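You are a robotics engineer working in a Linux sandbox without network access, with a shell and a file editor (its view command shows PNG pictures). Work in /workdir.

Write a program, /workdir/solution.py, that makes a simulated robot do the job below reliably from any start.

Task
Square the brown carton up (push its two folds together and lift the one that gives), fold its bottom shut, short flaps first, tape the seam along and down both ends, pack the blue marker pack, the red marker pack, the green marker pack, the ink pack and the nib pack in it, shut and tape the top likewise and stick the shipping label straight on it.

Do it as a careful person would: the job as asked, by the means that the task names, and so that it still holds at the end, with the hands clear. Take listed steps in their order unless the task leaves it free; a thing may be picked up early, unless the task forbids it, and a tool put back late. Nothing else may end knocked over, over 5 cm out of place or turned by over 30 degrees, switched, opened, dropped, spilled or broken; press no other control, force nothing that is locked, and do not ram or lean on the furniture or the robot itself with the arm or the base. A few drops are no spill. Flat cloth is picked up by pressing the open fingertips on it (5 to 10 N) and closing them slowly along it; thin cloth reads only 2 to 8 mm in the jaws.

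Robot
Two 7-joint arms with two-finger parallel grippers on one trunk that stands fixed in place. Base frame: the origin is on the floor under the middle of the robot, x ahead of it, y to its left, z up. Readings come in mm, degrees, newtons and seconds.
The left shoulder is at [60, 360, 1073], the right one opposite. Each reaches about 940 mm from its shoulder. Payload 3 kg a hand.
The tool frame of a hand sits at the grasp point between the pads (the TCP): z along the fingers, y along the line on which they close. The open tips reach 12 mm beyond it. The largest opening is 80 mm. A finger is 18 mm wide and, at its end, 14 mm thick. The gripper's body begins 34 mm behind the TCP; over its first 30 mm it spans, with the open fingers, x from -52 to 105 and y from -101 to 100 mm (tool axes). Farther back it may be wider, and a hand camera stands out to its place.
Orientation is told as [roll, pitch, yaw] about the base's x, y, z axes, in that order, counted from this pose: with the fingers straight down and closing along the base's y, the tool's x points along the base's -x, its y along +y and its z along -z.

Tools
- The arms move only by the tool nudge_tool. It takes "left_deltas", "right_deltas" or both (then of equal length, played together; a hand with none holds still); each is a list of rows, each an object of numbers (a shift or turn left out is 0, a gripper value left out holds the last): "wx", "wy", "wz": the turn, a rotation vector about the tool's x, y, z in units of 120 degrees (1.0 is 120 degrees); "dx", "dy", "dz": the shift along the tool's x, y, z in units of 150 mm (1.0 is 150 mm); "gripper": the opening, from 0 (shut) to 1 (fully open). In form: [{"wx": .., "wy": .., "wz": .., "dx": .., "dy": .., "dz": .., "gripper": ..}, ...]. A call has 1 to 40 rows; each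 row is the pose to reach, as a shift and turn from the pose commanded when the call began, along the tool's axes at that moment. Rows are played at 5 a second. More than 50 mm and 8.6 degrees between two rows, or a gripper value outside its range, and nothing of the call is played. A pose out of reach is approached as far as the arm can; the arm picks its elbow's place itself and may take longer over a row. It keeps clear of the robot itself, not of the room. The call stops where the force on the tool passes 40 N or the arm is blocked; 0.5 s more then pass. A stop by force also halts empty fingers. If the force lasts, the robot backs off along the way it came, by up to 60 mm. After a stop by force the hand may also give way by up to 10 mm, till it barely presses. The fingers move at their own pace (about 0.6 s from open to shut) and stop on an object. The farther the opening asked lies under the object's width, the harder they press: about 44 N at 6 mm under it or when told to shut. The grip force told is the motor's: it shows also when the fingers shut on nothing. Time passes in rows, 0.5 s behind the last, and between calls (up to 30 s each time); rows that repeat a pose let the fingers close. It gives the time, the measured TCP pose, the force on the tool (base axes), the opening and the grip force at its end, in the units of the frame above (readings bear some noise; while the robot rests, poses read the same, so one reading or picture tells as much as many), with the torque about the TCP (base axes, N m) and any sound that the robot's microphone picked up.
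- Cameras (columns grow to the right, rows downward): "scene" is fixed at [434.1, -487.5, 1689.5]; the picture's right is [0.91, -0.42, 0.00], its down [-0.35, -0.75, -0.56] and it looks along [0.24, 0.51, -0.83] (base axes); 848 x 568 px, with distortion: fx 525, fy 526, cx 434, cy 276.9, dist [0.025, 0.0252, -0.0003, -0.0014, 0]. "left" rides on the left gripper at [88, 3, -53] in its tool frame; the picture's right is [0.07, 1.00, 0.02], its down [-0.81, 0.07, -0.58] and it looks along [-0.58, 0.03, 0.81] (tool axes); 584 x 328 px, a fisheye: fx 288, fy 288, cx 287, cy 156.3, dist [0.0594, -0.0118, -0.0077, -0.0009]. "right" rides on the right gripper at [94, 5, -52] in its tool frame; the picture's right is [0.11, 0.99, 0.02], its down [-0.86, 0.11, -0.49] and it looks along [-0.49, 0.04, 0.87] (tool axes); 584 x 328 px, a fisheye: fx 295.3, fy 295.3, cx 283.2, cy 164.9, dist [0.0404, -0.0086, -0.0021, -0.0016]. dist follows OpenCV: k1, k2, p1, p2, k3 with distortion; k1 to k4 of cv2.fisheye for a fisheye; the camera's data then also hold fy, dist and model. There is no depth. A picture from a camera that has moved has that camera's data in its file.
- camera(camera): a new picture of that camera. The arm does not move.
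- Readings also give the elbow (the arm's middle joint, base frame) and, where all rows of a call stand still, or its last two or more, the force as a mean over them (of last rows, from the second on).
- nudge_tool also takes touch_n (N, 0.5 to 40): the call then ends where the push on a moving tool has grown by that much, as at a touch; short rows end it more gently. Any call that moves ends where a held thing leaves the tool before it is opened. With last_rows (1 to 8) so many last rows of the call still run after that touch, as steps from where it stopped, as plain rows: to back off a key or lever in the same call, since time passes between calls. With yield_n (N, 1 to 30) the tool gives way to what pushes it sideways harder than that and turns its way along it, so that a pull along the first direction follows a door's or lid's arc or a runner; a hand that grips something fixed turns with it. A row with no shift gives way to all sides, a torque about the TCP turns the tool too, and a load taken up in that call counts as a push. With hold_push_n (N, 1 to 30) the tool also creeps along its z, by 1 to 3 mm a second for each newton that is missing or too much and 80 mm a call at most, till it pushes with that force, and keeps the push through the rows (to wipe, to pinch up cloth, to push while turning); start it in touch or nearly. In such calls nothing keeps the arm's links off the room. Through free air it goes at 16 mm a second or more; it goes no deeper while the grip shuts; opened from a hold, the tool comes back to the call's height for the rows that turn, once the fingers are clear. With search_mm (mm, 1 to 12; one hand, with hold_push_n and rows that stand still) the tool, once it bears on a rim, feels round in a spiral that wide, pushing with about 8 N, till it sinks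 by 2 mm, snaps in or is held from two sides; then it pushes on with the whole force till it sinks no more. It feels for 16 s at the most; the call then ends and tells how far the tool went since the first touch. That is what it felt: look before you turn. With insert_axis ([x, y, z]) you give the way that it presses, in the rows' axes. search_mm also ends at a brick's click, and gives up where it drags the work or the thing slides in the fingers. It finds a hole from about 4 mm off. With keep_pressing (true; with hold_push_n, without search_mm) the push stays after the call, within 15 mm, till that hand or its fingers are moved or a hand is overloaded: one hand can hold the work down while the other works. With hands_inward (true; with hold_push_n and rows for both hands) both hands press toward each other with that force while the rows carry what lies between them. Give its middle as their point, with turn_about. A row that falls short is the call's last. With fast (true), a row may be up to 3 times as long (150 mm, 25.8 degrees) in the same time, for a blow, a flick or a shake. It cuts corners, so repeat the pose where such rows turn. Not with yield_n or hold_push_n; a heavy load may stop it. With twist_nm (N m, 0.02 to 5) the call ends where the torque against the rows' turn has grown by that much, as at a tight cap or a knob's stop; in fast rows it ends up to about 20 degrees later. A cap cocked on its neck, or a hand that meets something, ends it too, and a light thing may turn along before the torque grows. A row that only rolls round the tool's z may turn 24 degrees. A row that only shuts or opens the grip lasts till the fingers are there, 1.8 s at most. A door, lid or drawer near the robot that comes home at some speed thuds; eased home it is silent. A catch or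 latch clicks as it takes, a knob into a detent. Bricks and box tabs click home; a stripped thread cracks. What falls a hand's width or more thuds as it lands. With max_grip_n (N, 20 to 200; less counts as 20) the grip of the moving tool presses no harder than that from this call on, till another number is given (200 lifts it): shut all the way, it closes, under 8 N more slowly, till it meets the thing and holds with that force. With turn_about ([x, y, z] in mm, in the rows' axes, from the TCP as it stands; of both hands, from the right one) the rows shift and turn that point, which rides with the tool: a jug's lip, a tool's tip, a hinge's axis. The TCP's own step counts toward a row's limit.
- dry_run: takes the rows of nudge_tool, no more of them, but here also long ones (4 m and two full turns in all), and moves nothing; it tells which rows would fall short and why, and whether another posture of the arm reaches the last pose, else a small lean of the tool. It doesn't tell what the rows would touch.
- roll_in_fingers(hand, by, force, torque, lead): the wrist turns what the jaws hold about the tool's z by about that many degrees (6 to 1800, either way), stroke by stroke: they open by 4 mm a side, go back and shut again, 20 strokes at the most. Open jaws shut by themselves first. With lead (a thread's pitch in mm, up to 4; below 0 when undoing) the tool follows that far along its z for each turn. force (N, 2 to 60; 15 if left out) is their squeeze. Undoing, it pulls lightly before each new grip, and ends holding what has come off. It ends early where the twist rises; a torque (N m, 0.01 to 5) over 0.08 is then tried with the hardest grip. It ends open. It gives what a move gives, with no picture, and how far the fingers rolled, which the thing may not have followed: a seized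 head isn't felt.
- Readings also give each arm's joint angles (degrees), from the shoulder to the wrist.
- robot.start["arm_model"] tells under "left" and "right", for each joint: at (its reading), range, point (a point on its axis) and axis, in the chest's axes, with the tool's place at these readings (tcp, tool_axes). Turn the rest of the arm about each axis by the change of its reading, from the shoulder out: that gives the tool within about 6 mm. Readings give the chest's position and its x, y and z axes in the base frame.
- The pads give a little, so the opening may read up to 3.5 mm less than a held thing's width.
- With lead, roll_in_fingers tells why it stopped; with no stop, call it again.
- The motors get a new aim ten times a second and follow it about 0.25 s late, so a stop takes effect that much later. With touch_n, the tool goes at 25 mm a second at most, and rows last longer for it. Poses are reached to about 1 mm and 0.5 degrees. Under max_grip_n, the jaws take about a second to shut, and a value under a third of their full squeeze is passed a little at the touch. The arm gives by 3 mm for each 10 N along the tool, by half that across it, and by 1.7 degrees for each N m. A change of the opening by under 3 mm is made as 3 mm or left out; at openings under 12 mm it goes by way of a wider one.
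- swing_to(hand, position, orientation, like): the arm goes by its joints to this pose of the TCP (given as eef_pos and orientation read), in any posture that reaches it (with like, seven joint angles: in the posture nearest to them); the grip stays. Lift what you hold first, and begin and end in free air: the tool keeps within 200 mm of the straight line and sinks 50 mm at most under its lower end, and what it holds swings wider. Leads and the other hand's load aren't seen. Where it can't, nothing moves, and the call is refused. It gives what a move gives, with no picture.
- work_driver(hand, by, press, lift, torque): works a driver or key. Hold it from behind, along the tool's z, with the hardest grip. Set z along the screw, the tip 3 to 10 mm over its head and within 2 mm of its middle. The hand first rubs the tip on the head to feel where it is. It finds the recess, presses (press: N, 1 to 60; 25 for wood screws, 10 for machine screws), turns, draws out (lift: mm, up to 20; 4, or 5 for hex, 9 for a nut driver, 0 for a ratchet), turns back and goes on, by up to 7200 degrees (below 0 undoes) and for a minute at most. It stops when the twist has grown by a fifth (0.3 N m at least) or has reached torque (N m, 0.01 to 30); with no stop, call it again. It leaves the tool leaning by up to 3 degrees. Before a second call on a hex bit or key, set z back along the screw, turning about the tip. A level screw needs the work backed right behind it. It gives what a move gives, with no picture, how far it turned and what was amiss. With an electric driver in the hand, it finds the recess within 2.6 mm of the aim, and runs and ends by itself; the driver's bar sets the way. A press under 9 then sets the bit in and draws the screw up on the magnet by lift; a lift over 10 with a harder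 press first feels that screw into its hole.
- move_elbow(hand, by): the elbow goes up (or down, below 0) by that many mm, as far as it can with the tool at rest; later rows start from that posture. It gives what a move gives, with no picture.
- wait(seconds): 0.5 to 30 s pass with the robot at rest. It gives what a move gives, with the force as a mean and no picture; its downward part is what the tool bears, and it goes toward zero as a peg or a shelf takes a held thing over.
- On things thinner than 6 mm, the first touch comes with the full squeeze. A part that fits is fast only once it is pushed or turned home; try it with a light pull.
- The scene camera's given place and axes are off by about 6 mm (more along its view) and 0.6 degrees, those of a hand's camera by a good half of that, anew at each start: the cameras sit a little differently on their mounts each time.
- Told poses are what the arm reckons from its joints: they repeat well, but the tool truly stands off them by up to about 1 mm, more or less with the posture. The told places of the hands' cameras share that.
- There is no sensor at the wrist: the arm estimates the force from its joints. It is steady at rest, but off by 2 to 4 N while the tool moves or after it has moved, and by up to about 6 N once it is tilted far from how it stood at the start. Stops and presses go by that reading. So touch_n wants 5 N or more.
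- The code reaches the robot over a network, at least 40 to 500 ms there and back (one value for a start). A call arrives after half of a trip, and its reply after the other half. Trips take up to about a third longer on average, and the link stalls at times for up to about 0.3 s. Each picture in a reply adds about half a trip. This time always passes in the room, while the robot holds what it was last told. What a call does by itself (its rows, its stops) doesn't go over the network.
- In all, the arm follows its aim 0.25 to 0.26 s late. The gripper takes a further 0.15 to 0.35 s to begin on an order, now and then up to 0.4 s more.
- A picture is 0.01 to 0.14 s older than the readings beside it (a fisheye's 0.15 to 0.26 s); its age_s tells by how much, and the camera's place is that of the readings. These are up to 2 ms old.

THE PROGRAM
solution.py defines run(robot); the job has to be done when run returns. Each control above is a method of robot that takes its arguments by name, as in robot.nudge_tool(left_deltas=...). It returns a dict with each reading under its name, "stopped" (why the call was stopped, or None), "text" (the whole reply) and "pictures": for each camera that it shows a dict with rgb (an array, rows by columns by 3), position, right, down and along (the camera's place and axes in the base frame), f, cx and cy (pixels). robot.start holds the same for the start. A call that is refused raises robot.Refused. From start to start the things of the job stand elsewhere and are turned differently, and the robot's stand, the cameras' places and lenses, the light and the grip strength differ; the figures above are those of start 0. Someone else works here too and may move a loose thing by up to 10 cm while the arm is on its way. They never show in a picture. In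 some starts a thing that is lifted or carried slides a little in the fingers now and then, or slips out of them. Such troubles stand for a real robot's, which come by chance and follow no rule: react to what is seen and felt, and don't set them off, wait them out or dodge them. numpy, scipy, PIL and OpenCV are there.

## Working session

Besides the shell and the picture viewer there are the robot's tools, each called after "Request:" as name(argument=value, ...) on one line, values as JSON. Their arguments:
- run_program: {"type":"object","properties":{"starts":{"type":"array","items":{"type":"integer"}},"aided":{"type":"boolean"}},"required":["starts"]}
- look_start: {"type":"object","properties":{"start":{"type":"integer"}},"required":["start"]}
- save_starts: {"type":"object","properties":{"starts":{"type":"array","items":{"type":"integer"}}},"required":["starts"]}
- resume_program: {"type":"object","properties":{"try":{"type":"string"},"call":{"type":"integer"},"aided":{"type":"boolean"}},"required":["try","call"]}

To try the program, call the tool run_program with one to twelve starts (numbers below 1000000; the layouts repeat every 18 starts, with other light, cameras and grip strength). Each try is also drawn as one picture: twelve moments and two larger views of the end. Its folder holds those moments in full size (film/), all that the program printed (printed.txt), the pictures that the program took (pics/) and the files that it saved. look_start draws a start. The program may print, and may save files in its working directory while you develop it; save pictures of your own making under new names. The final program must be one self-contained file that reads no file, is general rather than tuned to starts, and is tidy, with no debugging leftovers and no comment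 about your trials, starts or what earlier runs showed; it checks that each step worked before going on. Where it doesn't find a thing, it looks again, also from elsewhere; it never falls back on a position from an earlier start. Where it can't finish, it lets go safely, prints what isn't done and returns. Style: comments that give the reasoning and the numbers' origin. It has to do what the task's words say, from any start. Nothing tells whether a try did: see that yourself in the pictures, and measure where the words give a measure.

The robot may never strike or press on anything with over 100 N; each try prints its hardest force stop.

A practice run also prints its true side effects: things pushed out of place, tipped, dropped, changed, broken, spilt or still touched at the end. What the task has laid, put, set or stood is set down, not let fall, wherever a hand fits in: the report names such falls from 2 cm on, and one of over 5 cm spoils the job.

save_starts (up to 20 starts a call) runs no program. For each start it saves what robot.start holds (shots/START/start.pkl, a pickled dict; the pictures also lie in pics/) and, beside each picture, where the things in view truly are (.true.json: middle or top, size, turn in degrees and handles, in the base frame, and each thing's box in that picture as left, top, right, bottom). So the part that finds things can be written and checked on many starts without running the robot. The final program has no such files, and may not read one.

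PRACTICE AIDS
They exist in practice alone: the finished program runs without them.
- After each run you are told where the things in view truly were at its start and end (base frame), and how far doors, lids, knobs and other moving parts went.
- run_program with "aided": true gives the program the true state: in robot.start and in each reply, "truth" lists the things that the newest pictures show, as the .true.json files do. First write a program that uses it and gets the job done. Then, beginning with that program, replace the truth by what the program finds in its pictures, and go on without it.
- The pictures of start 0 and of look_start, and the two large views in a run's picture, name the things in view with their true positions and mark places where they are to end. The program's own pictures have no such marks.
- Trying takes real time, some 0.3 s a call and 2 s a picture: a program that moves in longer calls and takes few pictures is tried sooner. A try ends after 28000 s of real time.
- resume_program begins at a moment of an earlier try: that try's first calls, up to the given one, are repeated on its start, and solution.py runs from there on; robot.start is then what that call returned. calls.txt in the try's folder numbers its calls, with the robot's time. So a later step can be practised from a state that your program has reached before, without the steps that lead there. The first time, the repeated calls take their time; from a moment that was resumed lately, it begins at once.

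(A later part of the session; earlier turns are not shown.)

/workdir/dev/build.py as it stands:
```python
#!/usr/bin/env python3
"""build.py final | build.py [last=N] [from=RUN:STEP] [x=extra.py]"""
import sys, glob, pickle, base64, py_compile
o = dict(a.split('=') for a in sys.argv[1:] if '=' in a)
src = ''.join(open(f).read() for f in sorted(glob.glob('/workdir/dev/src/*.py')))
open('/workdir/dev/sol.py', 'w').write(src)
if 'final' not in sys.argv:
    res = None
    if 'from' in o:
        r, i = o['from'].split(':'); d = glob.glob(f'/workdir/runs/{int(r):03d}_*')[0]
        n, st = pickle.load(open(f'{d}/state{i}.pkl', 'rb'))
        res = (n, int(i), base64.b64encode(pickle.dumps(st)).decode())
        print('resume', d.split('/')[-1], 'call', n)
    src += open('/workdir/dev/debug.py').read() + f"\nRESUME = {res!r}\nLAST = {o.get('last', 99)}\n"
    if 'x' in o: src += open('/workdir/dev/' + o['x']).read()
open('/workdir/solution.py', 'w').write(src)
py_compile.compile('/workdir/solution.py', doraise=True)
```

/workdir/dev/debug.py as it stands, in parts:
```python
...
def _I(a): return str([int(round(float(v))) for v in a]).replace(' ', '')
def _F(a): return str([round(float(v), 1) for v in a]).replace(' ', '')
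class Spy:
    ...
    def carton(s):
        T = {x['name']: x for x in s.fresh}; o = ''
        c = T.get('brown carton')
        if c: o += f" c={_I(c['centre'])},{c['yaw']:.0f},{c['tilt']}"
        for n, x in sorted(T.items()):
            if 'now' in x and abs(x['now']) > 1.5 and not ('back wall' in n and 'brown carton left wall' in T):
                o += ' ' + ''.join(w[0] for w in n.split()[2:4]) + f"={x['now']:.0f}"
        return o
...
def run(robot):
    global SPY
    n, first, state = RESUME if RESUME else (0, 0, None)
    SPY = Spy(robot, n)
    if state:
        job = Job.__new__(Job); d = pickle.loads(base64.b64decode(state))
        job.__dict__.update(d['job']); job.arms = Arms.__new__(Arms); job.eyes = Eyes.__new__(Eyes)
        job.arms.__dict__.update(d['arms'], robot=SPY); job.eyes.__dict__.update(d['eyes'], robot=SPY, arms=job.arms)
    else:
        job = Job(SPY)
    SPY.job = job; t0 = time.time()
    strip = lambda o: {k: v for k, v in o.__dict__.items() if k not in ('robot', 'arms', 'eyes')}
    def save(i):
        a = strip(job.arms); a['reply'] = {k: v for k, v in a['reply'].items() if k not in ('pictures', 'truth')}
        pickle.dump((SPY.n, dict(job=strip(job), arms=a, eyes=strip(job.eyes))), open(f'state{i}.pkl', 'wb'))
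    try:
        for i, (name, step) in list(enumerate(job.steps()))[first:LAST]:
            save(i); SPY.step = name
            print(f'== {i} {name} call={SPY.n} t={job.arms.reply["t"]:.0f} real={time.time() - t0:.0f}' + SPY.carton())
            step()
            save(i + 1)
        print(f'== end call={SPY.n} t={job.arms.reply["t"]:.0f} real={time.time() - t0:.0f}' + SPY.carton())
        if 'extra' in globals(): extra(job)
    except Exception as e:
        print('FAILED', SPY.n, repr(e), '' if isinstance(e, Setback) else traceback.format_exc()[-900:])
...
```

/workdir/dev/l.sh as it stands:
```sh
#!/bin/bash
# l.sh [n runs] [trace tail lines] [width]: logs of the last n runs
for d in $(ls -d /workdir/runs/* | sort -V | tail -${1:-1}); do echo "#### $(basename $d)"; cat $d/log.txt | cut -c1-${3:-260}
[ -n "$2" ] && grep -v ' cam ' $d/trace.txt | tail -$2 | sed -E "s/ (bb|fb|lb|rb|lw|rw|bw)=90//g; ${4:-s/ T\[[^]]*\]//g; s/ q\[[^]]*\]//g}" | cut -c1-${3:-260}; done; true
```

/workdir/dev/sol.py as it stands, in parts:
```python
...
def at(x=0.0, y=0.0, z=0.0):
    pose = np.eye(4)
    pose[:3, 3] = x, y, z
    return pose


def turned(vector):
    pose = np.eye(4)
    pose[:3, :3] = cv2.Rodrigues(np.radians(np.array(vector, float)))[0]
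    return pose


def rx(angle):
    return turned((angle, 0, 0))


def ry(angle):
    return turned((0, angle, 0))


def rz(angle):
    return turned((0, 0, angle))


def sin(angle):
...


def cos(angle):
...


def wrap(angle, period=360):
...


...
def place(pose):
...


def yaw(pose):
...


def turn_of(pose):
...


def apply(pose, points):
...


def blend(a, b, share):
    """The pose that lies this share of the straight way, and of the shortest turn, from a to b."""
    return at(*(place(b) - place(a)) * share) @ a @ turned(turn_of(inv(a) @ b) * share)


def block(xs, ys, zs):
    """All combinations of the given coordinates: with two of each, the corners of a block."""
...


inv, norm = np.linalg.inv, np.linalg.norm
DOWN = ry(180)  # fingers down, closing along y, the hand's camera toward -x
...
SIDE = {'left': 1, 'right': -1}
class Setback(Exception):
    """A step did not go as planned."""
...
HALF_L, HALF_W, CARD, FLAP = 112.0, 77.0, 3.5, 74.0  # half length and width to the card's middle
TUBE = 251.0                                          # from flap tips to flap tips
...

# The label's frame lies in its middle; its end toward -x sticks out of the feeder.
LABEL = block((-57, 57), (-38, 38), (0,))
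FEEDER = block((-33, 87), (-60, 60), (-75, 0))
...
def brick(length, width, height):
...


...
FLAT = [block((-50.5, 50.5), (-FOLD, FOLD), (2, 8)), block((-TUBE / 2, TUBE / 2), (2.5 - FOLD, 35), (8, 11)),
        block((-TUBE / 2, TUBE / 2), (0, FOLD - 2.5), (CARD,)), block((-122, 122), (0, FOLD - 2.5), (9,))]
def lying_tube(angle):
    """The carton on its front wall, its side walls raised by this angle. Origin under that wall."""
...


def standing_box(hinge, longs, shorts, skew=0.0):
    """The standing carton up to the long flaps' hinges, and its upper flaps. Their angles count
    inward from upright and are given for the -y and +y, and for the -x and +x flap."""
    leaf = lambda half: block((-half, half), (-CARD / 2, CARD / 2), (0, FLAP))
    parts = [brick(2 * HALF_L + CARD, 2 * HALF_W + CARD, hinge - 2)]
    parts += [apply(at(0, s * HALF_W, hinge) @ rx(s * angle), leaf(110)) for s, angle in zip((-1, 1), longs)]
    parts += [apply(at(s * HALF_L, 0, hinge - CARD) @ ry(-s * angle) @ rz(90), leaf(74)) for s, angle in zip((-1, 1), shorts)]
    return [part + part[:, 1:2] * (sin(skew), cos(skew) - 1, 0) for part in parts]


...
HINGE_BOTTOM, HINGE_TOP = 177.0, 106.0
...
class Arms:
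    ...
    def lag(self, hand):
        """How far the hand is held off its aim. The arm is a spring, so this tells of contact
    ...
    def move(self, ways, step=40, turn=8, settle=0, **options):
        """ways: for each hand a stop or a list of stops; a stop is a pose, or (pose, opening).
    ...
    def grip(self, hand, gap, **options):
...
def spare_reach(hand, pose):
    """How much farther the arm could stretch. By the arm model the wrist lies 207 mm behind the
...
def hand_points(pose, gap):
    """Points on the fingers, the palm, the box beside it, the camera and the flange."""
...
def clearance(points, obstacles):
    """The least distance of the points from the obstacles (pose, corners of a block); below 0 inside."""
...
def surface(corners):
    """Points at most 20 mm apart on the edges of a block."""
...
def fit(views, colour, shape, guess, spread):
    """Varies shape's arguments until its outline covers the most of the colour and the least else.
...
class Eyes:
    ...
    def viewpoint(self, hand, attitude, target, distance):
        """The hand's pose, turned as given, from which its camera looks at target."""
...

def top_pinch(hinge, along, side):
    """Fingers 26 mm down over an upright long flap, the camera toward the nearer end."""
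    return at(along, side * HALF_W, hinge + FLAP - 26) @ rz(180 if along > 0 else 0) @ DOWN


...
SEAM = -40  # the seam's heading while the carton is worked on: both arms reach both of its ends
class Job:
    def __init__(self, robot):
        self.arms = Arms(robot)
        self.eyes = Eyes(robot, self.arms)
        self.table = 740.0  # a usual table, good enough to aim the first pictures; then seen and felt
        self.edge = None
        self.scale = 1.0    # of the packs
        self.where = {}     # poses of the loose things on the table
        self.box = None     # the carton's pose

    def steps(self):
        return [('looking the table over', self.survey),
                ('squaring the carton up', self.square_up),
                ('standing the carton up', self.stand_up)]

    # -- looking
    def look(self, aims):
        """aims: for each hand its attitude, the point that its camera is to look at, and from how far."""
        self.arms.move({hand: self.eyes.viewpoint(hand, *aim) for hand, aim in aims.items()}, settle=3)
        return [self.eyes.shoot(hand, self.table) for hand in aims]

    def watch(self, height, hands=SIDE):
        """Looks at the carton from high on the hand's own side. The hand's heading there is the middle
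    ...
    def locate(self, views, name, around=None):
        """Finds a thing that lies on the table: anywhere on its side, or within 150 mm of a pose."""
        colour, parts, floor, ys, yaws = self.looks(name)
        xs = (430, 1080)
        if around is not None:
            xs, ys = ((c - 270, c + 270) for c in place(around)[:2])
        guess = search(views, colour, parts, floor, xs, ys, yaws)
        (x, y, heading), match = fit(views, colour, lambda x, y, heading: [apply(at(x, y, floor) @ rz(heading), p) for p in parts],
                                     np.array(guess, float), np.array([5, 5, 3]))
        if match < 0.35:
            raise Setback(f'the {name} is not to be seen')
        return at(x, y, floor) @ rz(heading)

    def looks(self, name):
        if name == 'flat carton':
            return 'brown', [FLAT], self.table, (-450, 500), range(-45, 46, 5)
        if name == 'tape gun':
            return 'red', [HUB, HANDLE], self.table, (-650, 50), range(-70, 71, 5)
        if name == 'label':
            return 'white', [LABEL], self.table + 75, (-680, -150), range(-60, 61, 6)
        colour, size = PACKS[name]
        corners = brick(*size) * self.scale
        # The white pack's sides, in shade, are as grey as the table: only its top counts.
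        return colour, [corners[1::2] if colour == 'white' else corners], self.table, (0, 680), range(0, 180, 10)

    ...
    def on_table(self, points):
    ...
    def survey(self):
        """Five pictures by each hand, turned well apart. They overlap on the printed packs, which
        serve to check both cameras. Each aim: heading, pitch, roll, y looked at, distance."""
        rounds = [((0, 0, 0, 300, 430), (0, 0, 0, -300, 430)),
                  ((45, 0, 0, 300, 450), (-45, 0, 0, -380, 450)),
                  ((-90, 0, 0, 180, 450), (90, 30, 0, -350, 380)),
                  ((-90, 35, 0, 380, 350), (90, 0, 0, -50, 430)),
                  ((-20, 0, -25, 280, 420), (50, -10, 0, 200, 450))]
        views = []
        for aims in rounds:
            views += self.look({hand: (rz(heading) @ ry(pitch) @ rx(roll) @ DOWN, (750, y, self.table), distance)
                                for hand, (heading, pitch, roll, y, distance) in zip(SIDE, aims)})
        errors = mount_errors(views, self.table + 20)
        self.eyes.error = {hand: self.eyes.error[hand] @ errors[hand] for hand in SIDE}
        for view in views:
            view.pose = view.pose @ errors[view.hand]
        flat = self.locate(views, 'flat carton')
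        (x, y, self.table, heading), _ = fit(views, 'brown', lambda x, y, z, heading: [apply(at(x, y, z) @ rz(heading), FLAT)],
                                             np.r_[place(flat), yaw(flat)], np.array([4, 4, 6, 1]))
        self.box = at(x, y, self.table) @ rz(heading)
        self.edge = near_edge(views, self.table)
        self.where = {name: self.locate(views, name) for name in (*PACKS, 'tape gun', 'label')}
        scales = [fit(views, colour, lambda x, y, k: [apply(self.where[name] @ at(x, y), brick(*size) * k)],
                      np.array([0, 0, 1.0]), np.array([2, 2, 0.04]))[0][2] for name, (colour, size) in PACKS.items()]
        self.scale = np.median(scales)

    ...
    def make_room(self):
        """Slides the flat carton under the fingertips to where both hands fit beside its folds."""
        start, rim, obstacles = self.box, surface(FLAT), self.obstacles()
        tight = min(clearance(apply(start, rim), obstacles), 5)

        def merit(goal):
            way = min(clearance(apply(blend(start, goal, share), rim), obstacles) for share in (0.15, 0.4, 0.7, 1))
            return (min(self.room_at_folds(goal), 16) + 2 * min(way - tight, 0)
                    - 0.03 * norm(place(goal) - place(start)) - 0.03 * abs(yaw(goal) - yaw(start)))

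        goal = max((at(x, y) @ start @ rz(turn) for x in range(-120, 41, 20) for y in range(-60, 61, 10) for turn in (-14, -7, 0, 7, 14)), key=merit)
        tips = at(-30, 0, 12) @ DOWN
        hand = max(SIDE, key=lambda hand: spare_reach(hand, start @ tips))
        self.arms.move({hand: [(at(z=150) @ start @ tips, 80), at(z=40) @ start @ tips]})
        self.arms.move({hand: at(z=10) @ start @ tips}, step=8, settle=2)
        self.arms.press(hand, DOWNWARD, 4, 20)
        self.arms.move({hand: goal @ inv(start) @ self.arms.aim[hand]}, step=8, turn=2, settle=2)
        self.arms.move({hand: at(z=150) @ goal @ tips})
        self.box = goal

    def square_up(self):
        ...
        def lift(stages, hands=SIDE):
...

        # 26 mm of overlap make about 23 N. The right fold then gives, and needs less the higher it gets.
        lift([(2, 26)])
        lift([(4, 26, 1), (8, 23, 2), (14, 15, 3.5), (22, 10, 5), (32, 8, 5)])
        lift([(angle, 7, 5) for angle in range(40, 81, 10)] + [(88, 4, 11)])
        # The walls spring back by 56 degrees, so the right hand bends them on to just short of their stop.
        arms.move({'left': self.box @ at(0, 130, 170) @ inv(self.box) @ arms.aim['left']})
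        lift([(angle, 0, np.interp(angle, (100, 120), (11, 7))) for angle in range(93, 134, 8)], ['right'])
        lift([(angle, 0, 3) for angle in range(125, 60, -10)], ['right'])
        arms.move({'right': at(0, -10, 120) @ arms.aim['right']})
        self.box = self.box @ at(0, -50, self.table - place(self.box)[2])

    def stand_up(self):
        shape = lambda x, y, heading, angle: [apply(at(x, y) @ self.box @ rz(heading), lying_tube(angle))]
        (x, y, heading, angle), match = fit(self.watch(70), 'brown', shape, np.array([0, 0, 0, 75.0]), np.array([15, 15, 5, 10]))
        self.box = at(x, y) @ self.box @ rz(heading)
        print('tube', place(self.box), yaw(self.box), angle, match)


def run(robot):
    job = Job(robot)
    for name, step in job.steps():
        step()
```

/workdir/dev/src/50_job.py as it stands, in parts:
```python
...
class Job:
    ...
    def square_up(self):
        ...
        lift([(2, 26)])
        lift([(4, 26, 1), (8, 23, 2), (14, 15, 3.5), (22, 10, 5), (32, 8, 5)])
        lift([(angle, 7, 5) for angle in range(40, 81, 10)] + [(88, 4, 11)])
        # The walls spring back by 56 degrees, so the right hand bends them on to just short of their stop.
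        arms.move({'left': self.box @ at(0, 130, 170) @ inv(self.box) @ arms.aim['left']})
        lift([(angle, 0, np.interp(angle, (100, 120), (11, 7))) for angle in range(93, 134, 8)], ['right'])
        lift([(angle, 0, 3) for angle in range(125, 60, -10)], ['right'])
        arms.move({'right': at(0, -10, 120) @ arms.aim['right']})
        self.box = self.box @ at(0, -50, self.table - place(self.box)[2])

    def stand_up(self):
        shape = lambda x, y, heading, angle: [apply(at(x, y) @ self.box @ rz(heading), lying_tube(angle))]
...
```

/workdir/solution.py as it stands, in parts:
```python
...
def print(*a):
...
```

View /workdir/tmp/m.png

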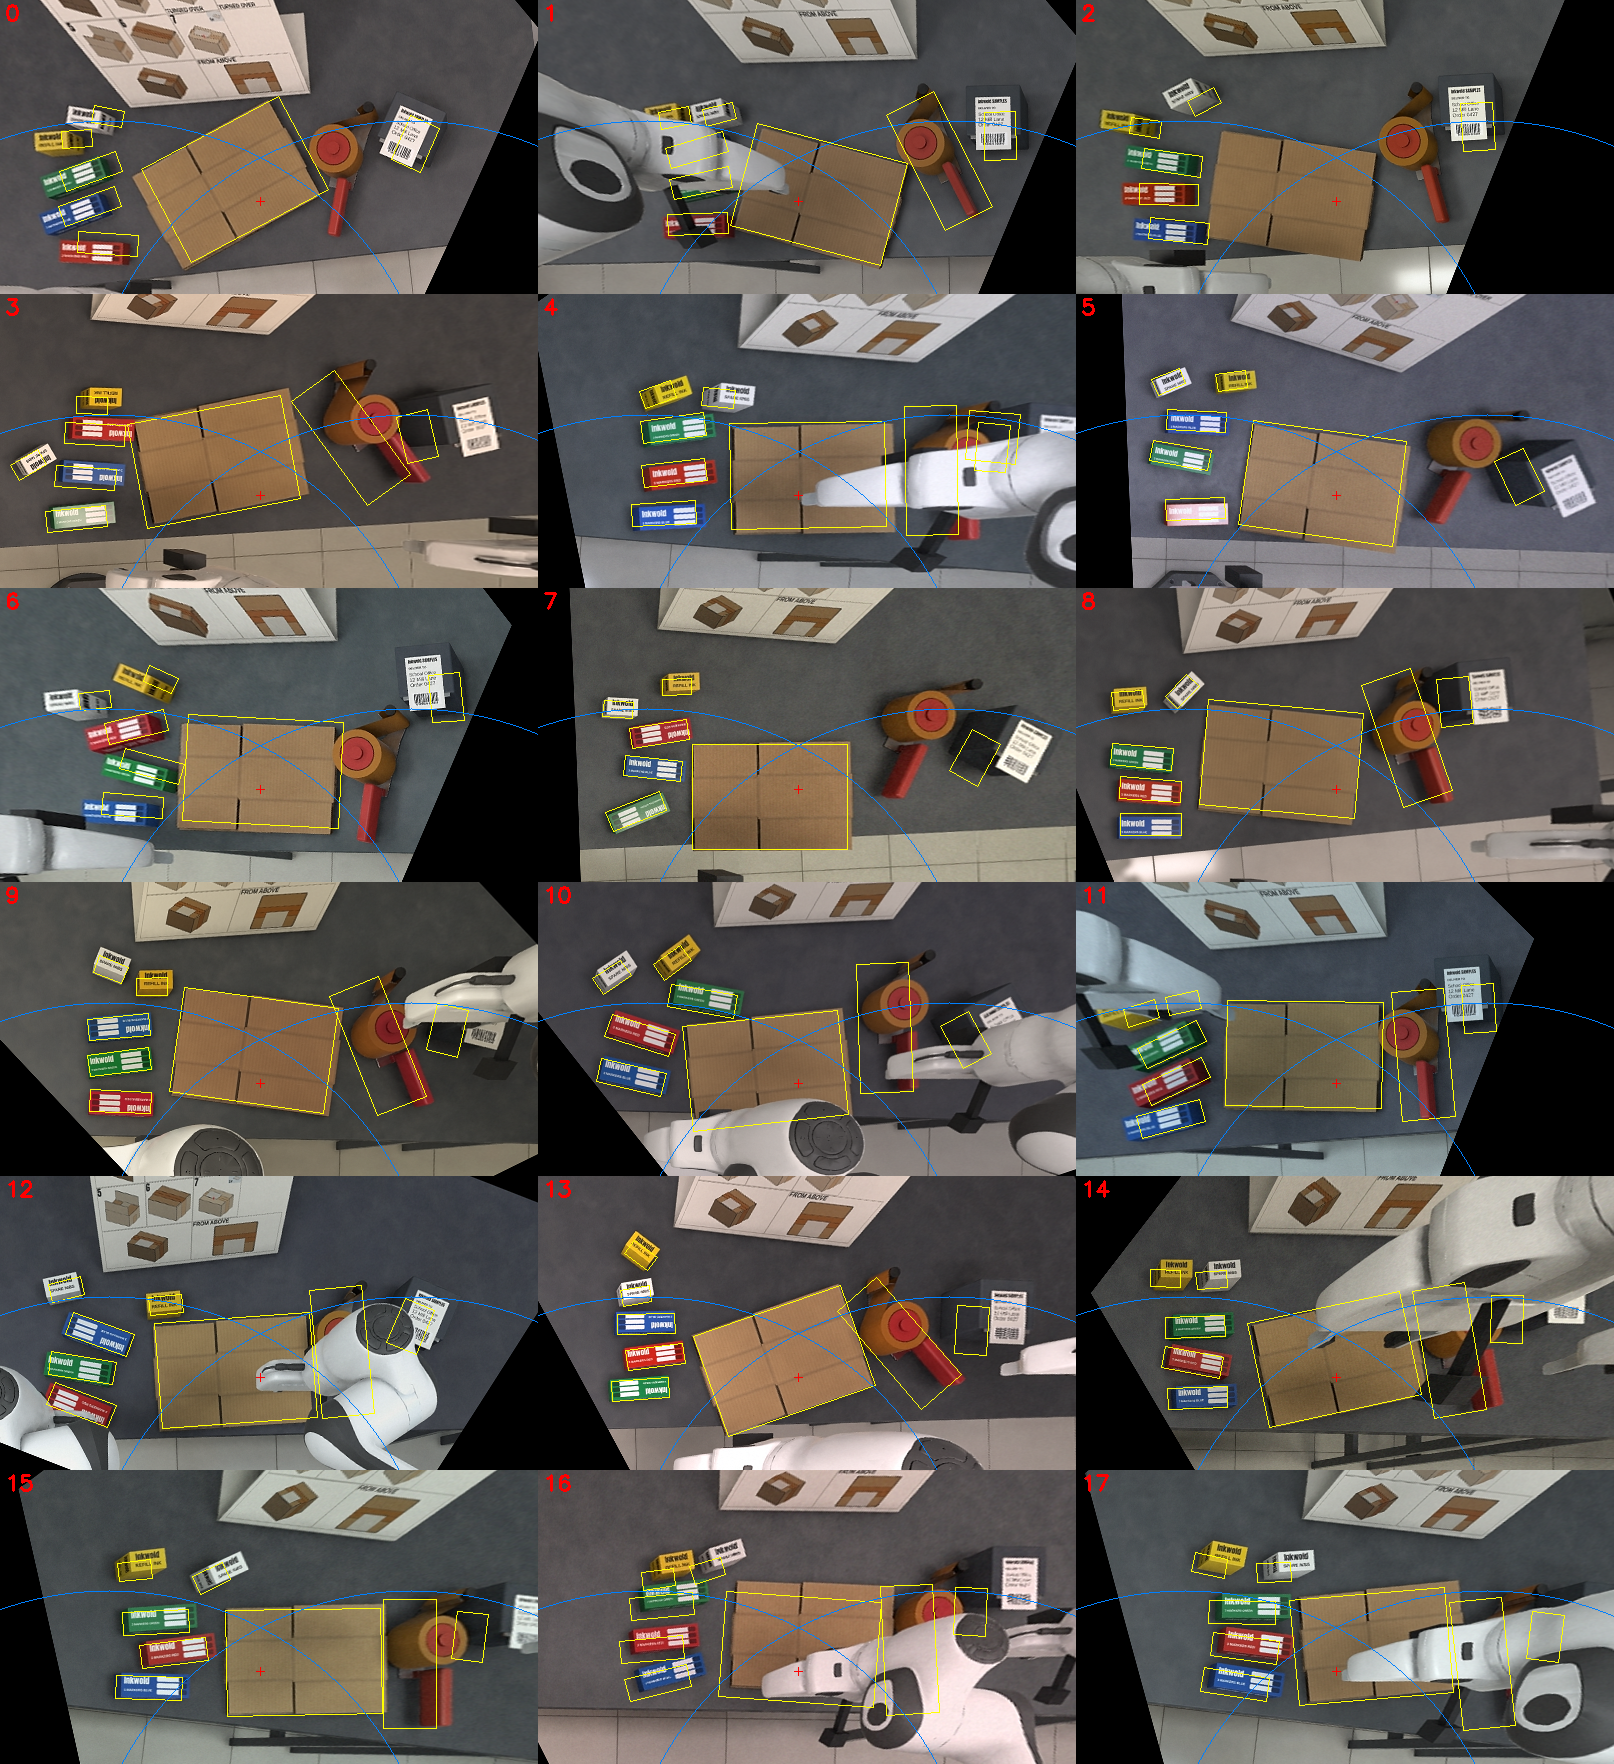

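```bash
cd /workdir/dev && python3 - <<'E'
import re
p='src/50_job.py'; s=open(p).read()
s=s.replace("return 'brown', [FLAT], self.table","return 'brown', FLAT, self.table")
s=s.replace("lambda x, y, z, heading: [apply(at(x, y, z) @ rz(heading), FLAT)]","lambda x, y, z, heading: placed(at(x, y, z) @ rz(heading), FLAT)")
s=s.replace("lambda x, y, heading: [apply(at(x, y, floor) @ rz(heading), p) for p in parts]","lambda x, y, heading: placed(at(x, y, floor) @ rz(heading), parts)")
s=s.replace("surface(FLAT)","surface(np.vstack(FLAT))").replace("- 0.03 * norm(place(goal) - place(start))","- 0.02 * norm(place(goal) - place(start))")
s=s.replace("lift([(angle, 0, 3) for angle in range(125, 60, -10)], ['right'])","lift([(angle, -4, -6) for angle in range(125, 60, -10)], ['right'])")
s=s.replace("self.arms.move({hand: self.eyes.viewpoint(hand, *aim) for hand, aim in aims.items()}, settle=3)","self.travel({hand: (self.eyes.viewpoint(hand, *aim), 80) for hand, aim in aims.items()}, settle=3)")
s=s.replace("""        self.box = None     # the carton's pose
""","""        self.box = None     # the carton's pose
        self.tallest = 80   # the height of the tallest thing on the table
""")
s=s.replace("""                ('standing the carton up', self.stand_up)]
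""","""                ('standing the carton up', self.stand_up),
                ('folding the short bottom flaps', self.fold_bottom_shorts),
                ('folding the long bottom flaps', self.fold_bottom_longs)]

    # -- moving

    def travel(self, goals, **options):
        \"\"\"Takes hands to their goals (pose, opening): up, across over everything, and down. The turn
        goes by way of the hand's rest attitude, as the shortest one may run a joint into its stop.\"\"\"
        def raised(pose):
            return at(z=max(0, self.table + self.tallest + 25 - hand_points(pose, 80)[:, 2].min())) @ pose

        ways = {}
        for hand, (goal, gap) in goals.items():
            a, b = raised(self.arms.aim[hand]), raised(goal)
            half_turn = REST[hand] @ turned((turn_of(inv(REST[hand]) @ a) + turn_of(inv(REST[hand]) @ b)) / 2)
            between = raised(at(*(place(a) + place(b)) / 2 - place(half_turn)) @ half_turn)
            ways[hand] = [a, (between, gap), b, goal]
        self.arms.move(ways, **options)

    def rest(self, *hands):
        self.travel({hand: (REST[hand], 80) for hand in hands})

    def pinch(self, hand, pose):
        self.arms.move({hand: pose}, step=10, settle=1)
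        if not 0.8 < self.arms.grip(hand, 0) < 2 * CARD:
            self.let_go(hand)
            raise Setback('the fingers missed the flap')

    def let_go(self, hand, back=50):
        self.arms.grip(hand, 30)
        self.arms.move({hand: self.arms.aim[hand] @ at(z=-back)}, step=15)
""")
a=s.index("    def stand_up(self):"); b=s.index("def run(robot):")
s=s[:a]+'''    # -- standing up

    def station(self, needs):
        """The carton's best place: on the table, clear of the things and of the room that the hand
        needs at the tape gun, and with the needed (hand, pose on the carton) within reach."""
        rim = surface(brick(2 * HALF_L, 2 * HALF_W, 20))
        obstacles = self.obstacles() + [(self.where['tape gun'], GUN_ROOM)]

        def merit(box):
            margins = [clearance(apply(box, rim), obstacles) - 10, self.on_table(apply(box, rim)) + 25]
            margins += [spare_reach(hand, box @ pose) for hand, pose in needs]
            return -sum(np.exp(-margin / 12) for margin in margins) - 0.01 * abs(yaw(box) - SEAM)

        return max((at(x, y, self.table) @ rz(SEAM + turn) for x in range(580, 701, 10) for y in range(-120, 161, 10)
                    for turn in (-10, 0, 10)), key=merit)

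    def stand_up(self):
        """The right hand takes the upper bottom flap and stands the carton on its open top."""
        shape = lambda x, y, heading, angle: [apply(at(x, y) @ self.box @ rz(heading), lying_tube(angle))]
        (x, y, heading, angle), match = fit(self.watch(70), 'brown', shape, np.array([0, 0, 0, 75.0]), np.array([15, 15, 5, 10]))
        self.box = at(x, y) @ self.box @ rz(heading)
        print('tube', place(self.box), yaw(self.box), angle, match)
        flap = self.box @ lying_pinch(angle)
        self.travel({'left': (REST['left'], 80), 'right': (flap @ at(z=-70), 50)})
        self.pinch('right', flap)
        self.box = self.station([('right', BACK_HOLD), ('left', FRONT_HOLD), ('left', hold_top(HINGE_BOTTOM))])
        print('station', place(self.box), yaw(self.box))
        # The hand rises as it turns down, so that the carton's lowest edge stays off the table.
        self.arms.move({'right': [at(z=rise) @ flap @ rx(-turn) for turn, rise in ((0, 15), (30, 120), (60, 170), (90, 170))]
                        + [at(z=85) @ self.box @ BACK_HOLD]}, step=20, turn=6, settle=2)
        self.arms.move({'right': at(z=1) @ self.box @ BACK_HOLD}, step=10, settle=2)
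        self.tallest = TUBE

    # -- flaps

    def crease(self, strokes):
        """Runs the shut fingers along their strokes. A flap that jams holds the hand off its aim."""
        strokes = {hand: [self.box @ pose for pose in stroke] for hand, stroke in strokes.items()}
        self.travel({hand: (stroke[0], 0) for hand, stroke in strokes.items()})
        self.arms.move({hand: stroke[1] for hand, stroke in strokes.items()}, step=20)
        self.arms.move({hand: stroke[2:] for hand, stroke in strokes.items()}, step=7, settle=2)
        short = max(norm(self.arms.lag(hand)) for hand in strokes)
        self.arms.move({hand: stroke[-1] @ at(z=-120) for hand, stroke in strokes.items()}, step=20)
        if short > 6:
            raise Setback('a flap jammed')

    def fold_bottom_shorts(self):
        """The open tube is light and a little skew, so one hand holds it while the other folds.
        The near flap goes first: pushing it draws the tube square."""
        self.crease({'left': short_flap_stroke(HINGE_BOTTOM, -1, 35)})
        hold = self.box @ FRONT_HOLD
        self.travel({'left': (hold @ at(z=-60), 40)})
        self.pinch('left', hold)
        self.let_go('right')
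        self.crease({'right': short_flap_stroke(HINGE_BOTTOM, 1, -35)})
        self.let_go('left')

    def find_box(self, hinge, longs, shorts):
        """Measures where the standing carton is, and how its long flaps stand."""
        shape = lambda x, y, heading, front, back: placed(at(x, y) @ self.box @ rz(heading), standing_box(hinge, (front, back), shorts))
        (x, y, heading, *longs), match = fit(self.watch(hinge), 'brown', shape, np.array([0.0, 0, 0, *longs]), np.array([8, 8, 4, 8, 8]))
        self.box = at(x, y) @ self.box @ rz(heading)
        return longs

    def fold_bottom_longs(self):
        self.fold_longs(HINGE_BOTTOM, self.find_box(HINGE_BOTTOM, (0, 0), (55, 55)))
        self.find_box(HINGE_BOTTOM, (33, 33), (85, 85))

    def fold_longs(self, hinge, angles):
        """The short flaps have sprung half open and would block the long ones, so the open right
        hand holds both down until the first long flap covers them."""
        arms, box = self.arms, self.box
        for side, angle in ((1, angles[1]), (-1, angles[0])):
            goals = {'left': (box @ side_pinch(hinge, side, angle, 50), 30)}
            if side == 1:
                self.travel({**goals, 'right': (box @ hold_shorts(hinge, 25, 72, 120), 80)})
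            else:
                arms.move(goals)
            self.pinch('left', box @ side_pinch(hinge, side, angle))
            if side == 1:
                arms.move({'right': [box @ hold_shorts(hinge, *stage) for stage in HOLD_SHORTS]}, step=7, settle=2)
            arms.move({'left': [box @ side_pinch(hinge, side, a) for a in np.linspace(angle, 70, 15)]}, turn=5, settle=2)
            if side == 1:
                arms.move({'right': box @ hold_shorts(hinge, up=120)}, step=20)
                self.rest('right')
            arms.move({'left': [box @ side_pinch(hinge, side, a) for a in (60, 50, 40)]})
            self.let_go('left')


'''+s[b:]
open(p,'w').write(s)
p='src/10_geometry.py'; s=open(p).read()
s=s.replace('''def blend(a, b, share):''','''def placed(pose, parts):
    return [apply(pose, part) for part in parts]


def blend(a, b, share):''')
open(p,'w').write(s)
p='src/15_models.py'; s=open(p).read()
s=s.replace("leaf(110)","leaf(107.5)").replace("leaf(74)","leaf(72.5)")
s=s.replace("""
# The label's frame""","""GUN_ROOM = block((-130, 20), (-118, 84), (0, 300))  # what the palm sweeps as it takes the gun up

# The label's frame""")
open(p,'w').write(s)
p='src/40_poses.py'; s=open(p).read()
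a=s.index("def top_pinch")
s=s[:a]+'''def lying_pinch(angle):
    """Level fingers 26 mm over the lying carton's upper bottom flap, off its middle as in BACK_HOLD."""
    return at(26 - TUBE / 2, -65 - 2 * HALF_W * cos(angle), 2 * HALF_W * sin(angle) + CARD / 2) @ ry(-90) @ rz(90) @ DOWN


# Fingers 26 mm down over an upright long flap of the upturned carton, near the end that the other
# hand does not work at.
BACK_HOLD = at(65, HALF_W, TUBE - 26) @ rz(180) @ DOWN
FRONT_HOLD = at(-80, -HALF_W, TUBE - 24) @ ry(-10) @ DOWN


def side_pinch(hinge, side, angle, back=0.0):
    """Fingers along the hinge, on the near end of a long flap. Rolling the hand folds the flap
    without a sideways push, which would slide the light carton away."""
    return at(-100 - back, side * HALF_W, hinge) @ rx(side * angle) @ at(z=62) @ ry(-80) @ DOWN


def short_flap_stroke(hinge, end, across):
    """Shut fingers come from outside and carry a short flap to about 125 degrees; it springs back
    to half of that. The camera hangs outside the long flap that the fingers are nearer to."""
    attitude = ry(end * 30) @ rz(-np.sign(across) * 90) @ DOWN @ at(z=-12)
    way = [(-45, 140), (-40, 58)] + [(58 * sin(a) - 2 * cos(a) - 12 + a * 0.05, 58 * cos(a) + 9 * sin(a)) for a in range(0, 91, 15)]
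    return [at(end * (HALF_L - inward), across, hinge - CARD + up) @ attitude for inward, up in way + [(42, -3)]]


def hold_shorts(hinge, tilt=0.0, out=54.0, up=1.0):
    """The open hand on both short flaps. Tilted, its far finger is down and the near one still up."""
    return at(out, -40, hinge - CARD + up) @ ry(tilt) @ rz(90) @ DOWN @ at(0, 54, -12)


# The flaps' tips are farther apart than the fingers open, so the far finger takes its flap down first.
HOLD_SHORTS = [(25, 68, 50), (25, 56, 30), (25, 46, 8), (18, 46, 6), (10, 50, 4), (0, 54, 1)]


def hold_top(hinge):
    """Shut fingers on the back long flap, leaning out of the tape gun's way."""
    return at(20, 48, hinge + 14) @ rx(-20) @ DOWN


# High on its own side, the last joint in the middle of its range.
REST = {hand: at(450, 400 * side, 1080) @ rz(-70 * side) @ DOWN for hand, side in SIDE.items()}
'''
open(p,'w').write(s)
E
grep -n -B1 -A3 '^def tipped' ../runs/024_*/solution.py; cut -c1-230 ../runs/024_*/log.txt | head -9;  cut -c1-230 ../runs/028_*/log.txt | head -12; python3 - <<'E'
import sys; sys.path.insert(0,'/workdir/dev')
import os; os.system('cd /workdir/dev; python3 build.py from=50:2')
from sol import *
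np.set_printoptions(precision=2,suppress=True)
f=lying_pinch(80); print(f@rx(-90)); print(rz(-90)@BACK_HOLD)
print(hand_points(hold_shorts(177,25,56,30),80)[:36:6])
E
```

```text
185-
186:def tipped(R, tip, off=(0, 0, 12)):
187-    return tip - R @ np.array(off, float)
188-
189-
4 pinch t=155 lF=[0,0,0] e=1.0 g=3.4 rF=[-1,0,0] e=0.0 g=3.4 c=[561,-31,866] yaw=-90 tilt=90 lb=50 lw=87 rw=87
8 pre t=164 lF=[-2,0,0] e=1.0 g=3.4 rF=[1,1,-1] e=0.7 g=0.0 c=[562,-31,866] yaw=-90 tilt=90 lb=50 lw=87 rw=87
9 k1 t=166 lF=[-2,-1,0] e=1.0 g=3.4 rF=[-1,-2,0] e=1.0 g=0.0 c=[562,-31,866] yaw=-90 tilt=90 lb=50 lw=87 rw=87
10 k4 t=169 lF=[-1,2,0] e=0.9 g=3.4 rF=[-1,-3,5] e=2.3 g=0.0 c=[562,-30,866] yaw=-90 tilt=90 lb=50 lw=93 rb=16 rw=93
11 k7 t=172 lF=[0,0,0] e=0.8 g=3.4 rF=[0,-1,7] e=2.0 g=0.0 c=[562,-30,866] yaw=-90 tilt=90 lb=50 lw=93 rb=45 rw=93
12 k10 t=174 lF=[0,-1,0] e=0.9 g=3.4 rF=[0,2,8] e=3.7 g=0.0 c=[562,-30,867] yaw=-89 tilt=90 lb=50 lw=92 rb=92 rw=92
13 k11 t=176 lF=[0,-3,1] e=1.3 g=3.4 rF=[0,6,6] e=3.6 g=0.0 c=[561,-31,867] yaw=-89 tilt=90 lb=50 lw=88 rb=112 rw=88
14 up t=178 lF=[-1,0,0] e=1.2 g=3.4 rF=[-1,0,-2] e=0.2 g=0.0 c=[562,-31,867] yaw=-90 tilt=90 lb=50 lw=87 rb=58 rw=87
17 pre t=187 lF=[-1,-1,-1] e=0.9 g=3.4 rF=[0,-1,1] e=0.1 g=0.0 c=[562,-31,866] yaw=-90 tilt=90 lb=50 lw=87 rb=58 rw=87
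0  t=178 lF=[-1,0,0] e=0.0 g=3.4 rF=[-1,0,-2] e=0.0 g=0.0 c=[562,-31,867] yaw=-90 tilt=90 lb=50 lw=87 rb=58 rw=87
7 side t=193 lF=[-5,3,2] e=0.7 g=3.4 rF=[-1,-1,0] e=1.0 g=0.0 c=[562,-31,866] yaw=-90 tilt=90 lb=50 lw=87 rb=58 rw=87
10 68 50 25 t=204 lF=[-5,1,3] e=0.6 g=3.4 rF=[0,0,4] e=0.8 g=80.1 c=[561,-31,866] yaw=-90 tilt=90 lb=50 lw=87 rb=58 rw=87
11 56 30 25 t=206 lF=[-5,-1,3] e=0.4 g=3.4 rF=[0,2,4] e=1.4 g=80.1 c=[561,-31,866] yaw=-91 tilt=90 lb=63 lw=87 rb=58 rw=87
12 46 8 25 t=208 lF=[-5,-2,2] e=0.5 g=3.4 rF=[-1,4,6] e=2.7 g=80.1 c=[560,-32,866] yaw=-91 tilt=90 lb=82 lw=87 rb=58 rw=87
13 46 6 18 t=209 lF=[-4,-1,2] e=0.5 g=3.4 rF=[-1,6,8] e=3.2 g=79.6 c=[560,-32,866] yaw=-91 tilt=90 lb=85 lw=87 rb=60 rw=87
14 50 4 10 t=211 lF=[-3,-3,2] e=0.9 g=3.4 rF=[-4,3,9] e=3.4 g=80.1 c=[559,-32,866] yaw=-92 tilt=90 lb=85 lw=87 rb=74 rw=87
15 54 1 0 t=213 lF=[-4,1,2] e=0.4 g=3.4 rF=[-1,1,7] e=1.7 g=80.1 c=[560,-31,866] yaw=-91 tilt=90 lb=90 lw=87 rb=90 rw=87
16 a10 t=215 lF=[-6,0,4] e=0.2 g=3.4 rF=[0,1,7] e=1.6 g=80.1 c=[560,-31,867] yaw=-91 tilt=90 fb=10 lb=90 lw=87 rb=90 rw=87
[0.56, -0.08, 0.2]
17 a25 t=217 lF=[-7,0,6] e=0.6 g=3.4 rF=[1,1,7] e=1.6 g=80.1 c=[561,-31,866] yaw=-91 tilt=90 fb=24 lb=90 lw=87 rb=90 rw=87
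[0.66, -0.07, 0.11]
resume 050_start42 call 53
[[  0.    -1.     0.   -99.5 ]
 [ -1.    -0.     0.   -91.74]
 [ -0.    -0.    -1.   153.41]
 [  0.     0.     0.     1.  ]]
[[ -0.  -1.   0.  77.]
 [ -1.   0.   0. -65.]
 [ -0.   0.  -1. 225.]
 [  0.   0.   0.   1.]]
[[-29.19 -31.   243.23]
 [-21.16 -31.   260.45]
 [-14.82 -31.   274.04]
 [ 43.31 -31.   209.42]
 [ 51.34 -31.   226.64]
 [ 57.68 -31.   240.23]]
```

```bash
cd /workdir/dev && python3 - <<'E'
p='src/50_job.py'; s=open(p).read()
s=s.replace("""        self.box = self.box @ at(0, -50, self.table - place(self.box)[2])
""","""        self.box = self.box @ at(0, -50, self.table - place(self.box)[2])
        self.tallest = 2 * HALF_W + CARD
""")
open(p,'w').write(s)
p='debug.py'; s=open(p).read()
s=s.replace("job.__dict__.update(d['job']);","job.tallest = 160; job.__dict__.update(d['job']);")
s+='''
def _truth_box():
    """true standing box: middle from the flaps' pivots"""
    T = {x['name']: x for x in SPY.fresh}; c = T.get('brown carton')
    if not c: return None
    w = T.get('brown carton back wall')
    if not w: return None
    return (np.array(c['centre']) + w['centre']) / 2, c['yaw']
_find = Job.find_box
def _fb(self, *a, **k):
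    old = self.box; r = _find(self, *a, **k); t = _truth_box()
    print('  box:', _I(np.r_[place(self.box)[:2], yaw(self.box)]), 'moved', _F(np.r_[place(inv(old) @ self.box)[:2], yaw(inv(old) @ self.box)]), _I(r),
          '' if t is None else 'err ' + _F(np.r_[-apply(inv(self.box), t[0])[:2], wrap(yaw(self.box) - t[1], 180)]), SPY.carton())
    return r
Job.find_box = _fb
'''
open(p,'w').write(s)
E
python3 build.py from=50:2
```

```text
resume 050_start42 call 53
```

Request:
resume_program(try="050_start42", call=53, aided=true)

```text
start 42: the program ran to its end; ended at 146 s after 11 calls; force stops 0; side effects: order carton left bottom is still touched; order carton back bottom is still touched; picture: runs/051_start42/film.png
truly, at the start (base frame, mm): brown carton middle [697.0, 68.0, 746.0], turned -93.0 degrees; marker pack middle [612.0, 304.0, 755.0], turned -94.0 degrees; brown carton inside top [652.0, 70.0, 822.0], turned -93.0 degrees; marker pack middle [799.0, 295.0, 755.0], turned -76.0 degrees; marker pack middle [705.0, 258.0, 755.0], turned -105.0 degrees; ink pack middle [911.0, 237.0, 764.0], turned -113.0 degrees; nib pack middle [862.0, 393.0, 764.0], turned -84.0 degrees; shipping label middle [869.0, -442.0, 819.0], turned -85.0 degrees; brown carton right bottom flap middle [603.0, -113.0, 748.0], turned to -0.0 degrees (shut 90.0, open 0.0); brown carton back bottom flap middle [601.0, -78.0, 755.0], turned to 0.0 degrees (shut 90.0, open 0.0); brown carton right wall middle [688.0, -117.0, 748.0], turned to 2.0 degrees (shut 90.0, open 0.0); brown carton back wall middle [690.0, -82.0, 755.0], turned to 178.0 degrees (shut 90.0, open 0.0); red tape gun middle [691.0, -283.0, 773.0], turned -8.0 degrees;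 brown carton right top flap middle [773.0, -121.0, 748.0], turned to -0.0 degrees (shut 90.0, open 0.0); brown carton back top flap middle [779.0, -86.0, 755.0], turned to 0.0 degrees (shut 90.0, open 0.0); brown carton front bottom flap middle [608.0, 72.0, 746.0], turned to 0.0 degrees (shut 90.0, open 0.0)
truly, at the end (base frame, mm): brown carton middle [628.0, -105.0, 871.0], turned -40.0 degrees; marker pack middle [612.0, 304.0, 755.0], turned -94.0 degrees; brown carton inside top [676.0, -46.0, 916.0], turned -40.0 degrees; marker pack middle [799.0, 295.0, 755.0], turned -76.0 degrees; marker pack middle [705.0, 258.0, 755.0], turned -105.0 degrees; ink pack middle [911.0, 237.0, 764.0], turned -113.0 degrees; nib pack middle [862.0, 393.0, 764.0], turned -84.0 degrees; shipping label middle [869.0, -442.0, 819.0], turned -85.0 degrees; brown carton left bottom flap middle [596.0, 22.0, 951.0], turned to 28.6 degrees (shut 90.0, open 0.0); brown carton back bottom flap middle [708.0, 27.0, 961.0], turned to -1.9 degrees (shut 90.0, open 0.0); brown carton right bottom flap middle [753.0, -111.0, 958.0], turned to 0.0 degrees (shut 90.0, open 0.0); brown carton left wall middle [582.0, 31.0, 870.0], turned to 98.3 degrees (shut 90.0, open 0.0); brown carton back wall middle [708.0, 26.0, 872.0], turned to 81.7 degrees (shut 90.0, open 0.0); brown carton right wall middle [754.0, -111.0, 873.0], turned to 98.3 degrees (shut 90.0, open 0.0); brown carton front bottom flap middle [627.0, -105.0, 960.0], turned to 0.0 degrees (shut 90.0, open 0.0); brown carton left top flap middle [582.0, 31.0, 786.0], turned to 0.0 degrees (shut 90.0, open 0.0)
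truly, parts that move: brown carton right bottom flap turns from 90 (shut) to 0 (open) degrees: -0 at the start, -0 to -0 on the way, 0 at the end; brown carton back bottom flap turns from 90 (shut) to 0 (open) degrees: 0 at the start, -2.8 to 0 on the way, -1.9 at the end; brown carton right wall turns from 90 (shut) to 0 (open) degrees: 2 at the start, 2 to 135 on the way, 98.3 at the end; brown carton back wall turns from 90 (shut) to 0 (open) degrees: 178 at the start, 45 to 178 on the way, 81.7 at the end; brown carton right top flap turns from 90 (shut) to 0 (open) degrees: -0 at the start, -0 to -0 on the way, 0 at the end; brown carton back top flap turns from 90 (shut) to 0 (open) degrees: 0 at the start, 0 to 0.1 on the way, 0.1 at the end; brown carton front bottom flap turns from 90 (shut) to 0 (open) degrees: 0 at the start, 0 to 0 on the way, 0 at the end; brown carton left bottom flap turns from 90 (shut) to 0 (open) degrees: 0 at the start, 0 to 28.6 on the way, 28.6 at the end
```

```bash
cd /workdir/dev && ./l.sh 1 50 230
```

```text
#### 051_start42
== 2 standing the carton up call=53 t=112 real=0 c=[642,-66,746],-89,0 lw=82 rw=82
tube [641.3 -65.6 744.6] 0.9530584122160084 80.68643033996743 0.9296402744336336
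station [660.  -30.  744.6] -40.0
== 3 folding the short bottom flaps call=61 t=137 real=26 c=[591,-70,871],-40,90 bw=99 rw=81
FAILED 64 Setback('the arm stopped (out of reach)') 
54 travel:559<look:578 L[515,120,395] e[-0.2,0.1,0.3] F[0,0,2] g79.8 R[510,-220,405] e[-0.1,-0.1,0.2] F[1,-1,1] g80.1 c=[642,-66,746],-89,0 lw=82 rw=82
57 travel:559<stand_up:730 L[450,400,335] e[-0.3,-0.1,0.7] F[-1,0,1] g79.8 R[473,-158,154] e[-0.7,0.1,-0.3] F[1,2,3] g50.1 c=[642,-66,746],-89,0 lw=82 rw=82
58 pinch:565<stand_up:731 R[543,-157,154] e[0.4,0.1,0.4] F[0,3,2] g50.1 c=[642,-66,746],-89,0 bw=98 rw=82
59 pinch:566<stand_up:731 R[543,-157,154] e[0.2,0.2,0.3] F[0,2,2] g3.3 c=[641,-66,746],-90,0 bw=98 rw=82
60 stand_up:735 R[759,-13,310] e[0.2,0.3,0.5] F[-1,0,-1] g3.3 c=[594,-68,946],-40,87 bb=-3 bw=99 rw=81
61 stand_up:737 R[759,-13,226] e[-0.7,0.2,1.1] F[-1,0,2] g3.3 c=[591,-70,871],-40,90 bw=99 rw=81
62 travel:559<crease:745 L[558,102,324] e[0.3,-0.1,-0.0] F[-1,0,1] g0.0 c=[592,-71,871],-40,90 bw=99 rw=81
63 crease:746<fold_bottom_shorts:756 L[561,98,242] e[-0.6,0.6,-0.0] F[-1,1,0] g0.0 c=[592,-71,871],-40,90 lw=81 rw=81
64 crease:747<fold_bottom_shorts:756 L[624,46,181] e[-13.2,11.8,53.4] F[-8,5,5] g0.0 rF[8,-6,0] c=[628,-105,871],-40,90 bb=-2 lb=29 lw=98 rw=98 !!  left hand out of reach, approached as far as the arm can: row 13 (row 13: the arm 
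```

```bash
cd /workdir && tail -1 runs/051_*/trace.txt; cut -c1-200 runs/023_*/log.txt | head -16; cut -c1-200 runs/022_*/log.txt | head -10
```

```text
64 crease:747<fold_bottom_shorts:756 L[624,46,181] e[-13.2,11.8,53.4] F[-8,5,5] g0.0 T[0.1,-0.2,0.3] q[-4,14,32,129,-2,9,-102] rF[8,-6,0] c=[628,-105,871],-40,90 bb=-2 lb=29 lw=98 rw=98 !!  left hand out of reach, approached as far as the arm can: row 13 (row 13: the arm would meet the other arm; short by 3.0 mm and 0.0 degrees)
1 over t=109 lF=[-2,1,1] e=0.1 g=0.0 rF=[1,0,2] e=1.1 g=3.4 c=[664,91,903] yaw=-180 tilt=88 bb=-2 lw=77 rw=77
2 down t=112 lF=[-2,1,1] e=0.1 g=0.0 rF=[1,0,6] e=1.3 g=3.4 c=[664,93,867] yaw=-180 tilt=90 lw=76 rw=76
3 open t=114 lF=[-2,1,1] e=0.0 g=0.0 rF=[-1,0,2] e=0.2 g=30.4 c=[664,93,866] yaw=-180 tilt=90 lw=76 rw=76
5 regrip t=117 lF=[-2,2,1] e=0.1 g=0.0 rF=[0,-1,1] e=0.9 g=3.4 c=[665,92,866] yaw=180 tilt=90 bw=104 rw=76
7 pre t=123 lF=[-1,0,0] e=0.7 g=0.0 rF=[-2,0,1] e=0.4 g=3.4 c=[667,92,866] yaw=180 tilt=90 lw=76 rw=76
8 k1 t=126 lF=[2,0,1] e=0.7 g=0.0 rF=[-2,-1,2] e=0.4 g=3.4 c=[638,97,866] yaw=180 tilt=90 lb=5 lw=87 rw=87
9 k4 t=128 lF=[4,0,2] e=1.3 g=0.0 rF=[-3,-1,1] e=1.1 g=3.4 c=[599,95,866] yaw=-180 tilt=90 lb=11 lw=101 rw=101
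10 k7 t=131 lF=[10,1,24] e=15.0 g=0.0 rF=[-7,-4,2] e=1.9 g=3.6 c=[593,97,866] yaw=-179 tilt=90 bb=-4 lb=26 lw=103 rw=103
11 k10 t=132 STOP stopped in row 5 (left hand): the force on the tool passed its limit at 44 N (the readings are from after the stop); the commanded pose is now the measured one lF=[9,3,4] e=0.0 g=8.6
12 k11 t=134 STOP stopped in row 7 (left hand): the force on the tool passed its limit at 42 N (the readings are from after the stop); the commanded pose is now the measured one lF=[5,2,5] e=0.0 g=0.0
14 up t=136 lF=[0,0,-1] e=3.6 g=0.0 rF=[0,2,4] e=2.8 g=3.4 c=[649,95,867] yaw=180 tilt=90 bb=-2 lb=16 lw=83 rw=83
[649.0, 95.0, 956.0]
17 pinch t=143 lF=[0,1,6] e=1.0 g=2.6 rF=[0,1,4] e=4.4 g=3.4 c=[653,92,866] yaw=179 tilt=90 bb=-2 bt=3 lb=18 lw=82 rw=82
21 pre t=152 lF=[-1,-1,6] e=1.1 g=2.6 rF=[0,-1,1] e=4.2 g=0.0 c=[653,90,867] yaw=180 tilt=90 lb=18 lw=81 rw=81
22 k1 t=154 lF=[0,0,6] e=1.2 g=2.6 rF=[-1,0,1] e=4.2 g=0.0 c=[653,90,867] yaw=180 tilt=90 lb=18 lw=81 rw=81
23 k4 t=157 lF=[1,0,6] e=1.1 g=2.6 rF=[-1,0,5] e=4.5 g=0.0 c=[653,91,866] yaw=180 tilt=90 lb=18 lw=90 rb=8 rw=90
1 over t=109 lF=[-1,1,1] e=0.0 g=0.0 rF=[0,0,2] e=0.4 g=3.4 c=[665,32,903] yaw=-180 tilt=88 bb=-2 lw=77 rw=77
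2 down t=112 lF=[-1,1,1] e=0.1 g=0.0 rF=[0,0,6] e=1.3 g=3.4 c=[664,35,867] yaw=-180 tilt=90 lw=77 rw=77
3 open t=114 lF=[-1,1,1] e=0.0 g=0.0 rF=[0,-1,3] e=0.8 g=30.4 c=[664,35,866] yaw=-180 tilt=90 lw=77 rw=77
5 regrip t=117 lF=[-2,1,1] e=0.0 g=0.0 rF=[0,1,1] e=1.2 g=3.4 c=[657,34,866] yaw=180 tilt=90 bw=104 rw=76
[6] REACH t=121.4 stop=None
    l p=[768.5, 14.6, 1042.7] o=[-0.2, -2.2, -89.8] err=[ 318.3 -384.9   -7.6] F=[-0.2, -0.5, 0.2] gap=0.0 q=[15, 64, 38, 28, -31, 93, -58]
    r p=[539.2, -115.1, 972.9] o=[0.0, -25.0, -0.2] err=[-0.8 -0.1  0.9] F=[-1.6, 0.2, 0.6] gap=3.4 q=[-22, 0, 48, 141, -35, 19, 58] left hand out of reach, approached as far as the arm can: row 17 (r
```

```bash
cd /workdir && ls runs/051_*/film; python3 -c "
import cv2,glob
im=cv2.imread(glob.glob('runs/051_*/film.png')[0]); print(im.shape)"
```

```text
00_0s.png
01_11s.png
02_29s.png
03_42s.png
04_52s.png
05_63s.png
06_69s.png
07_80s.png
08_93s.png
09_110s.png
10_134s.png
11_146s.png
(1000, 1280, 3)
```

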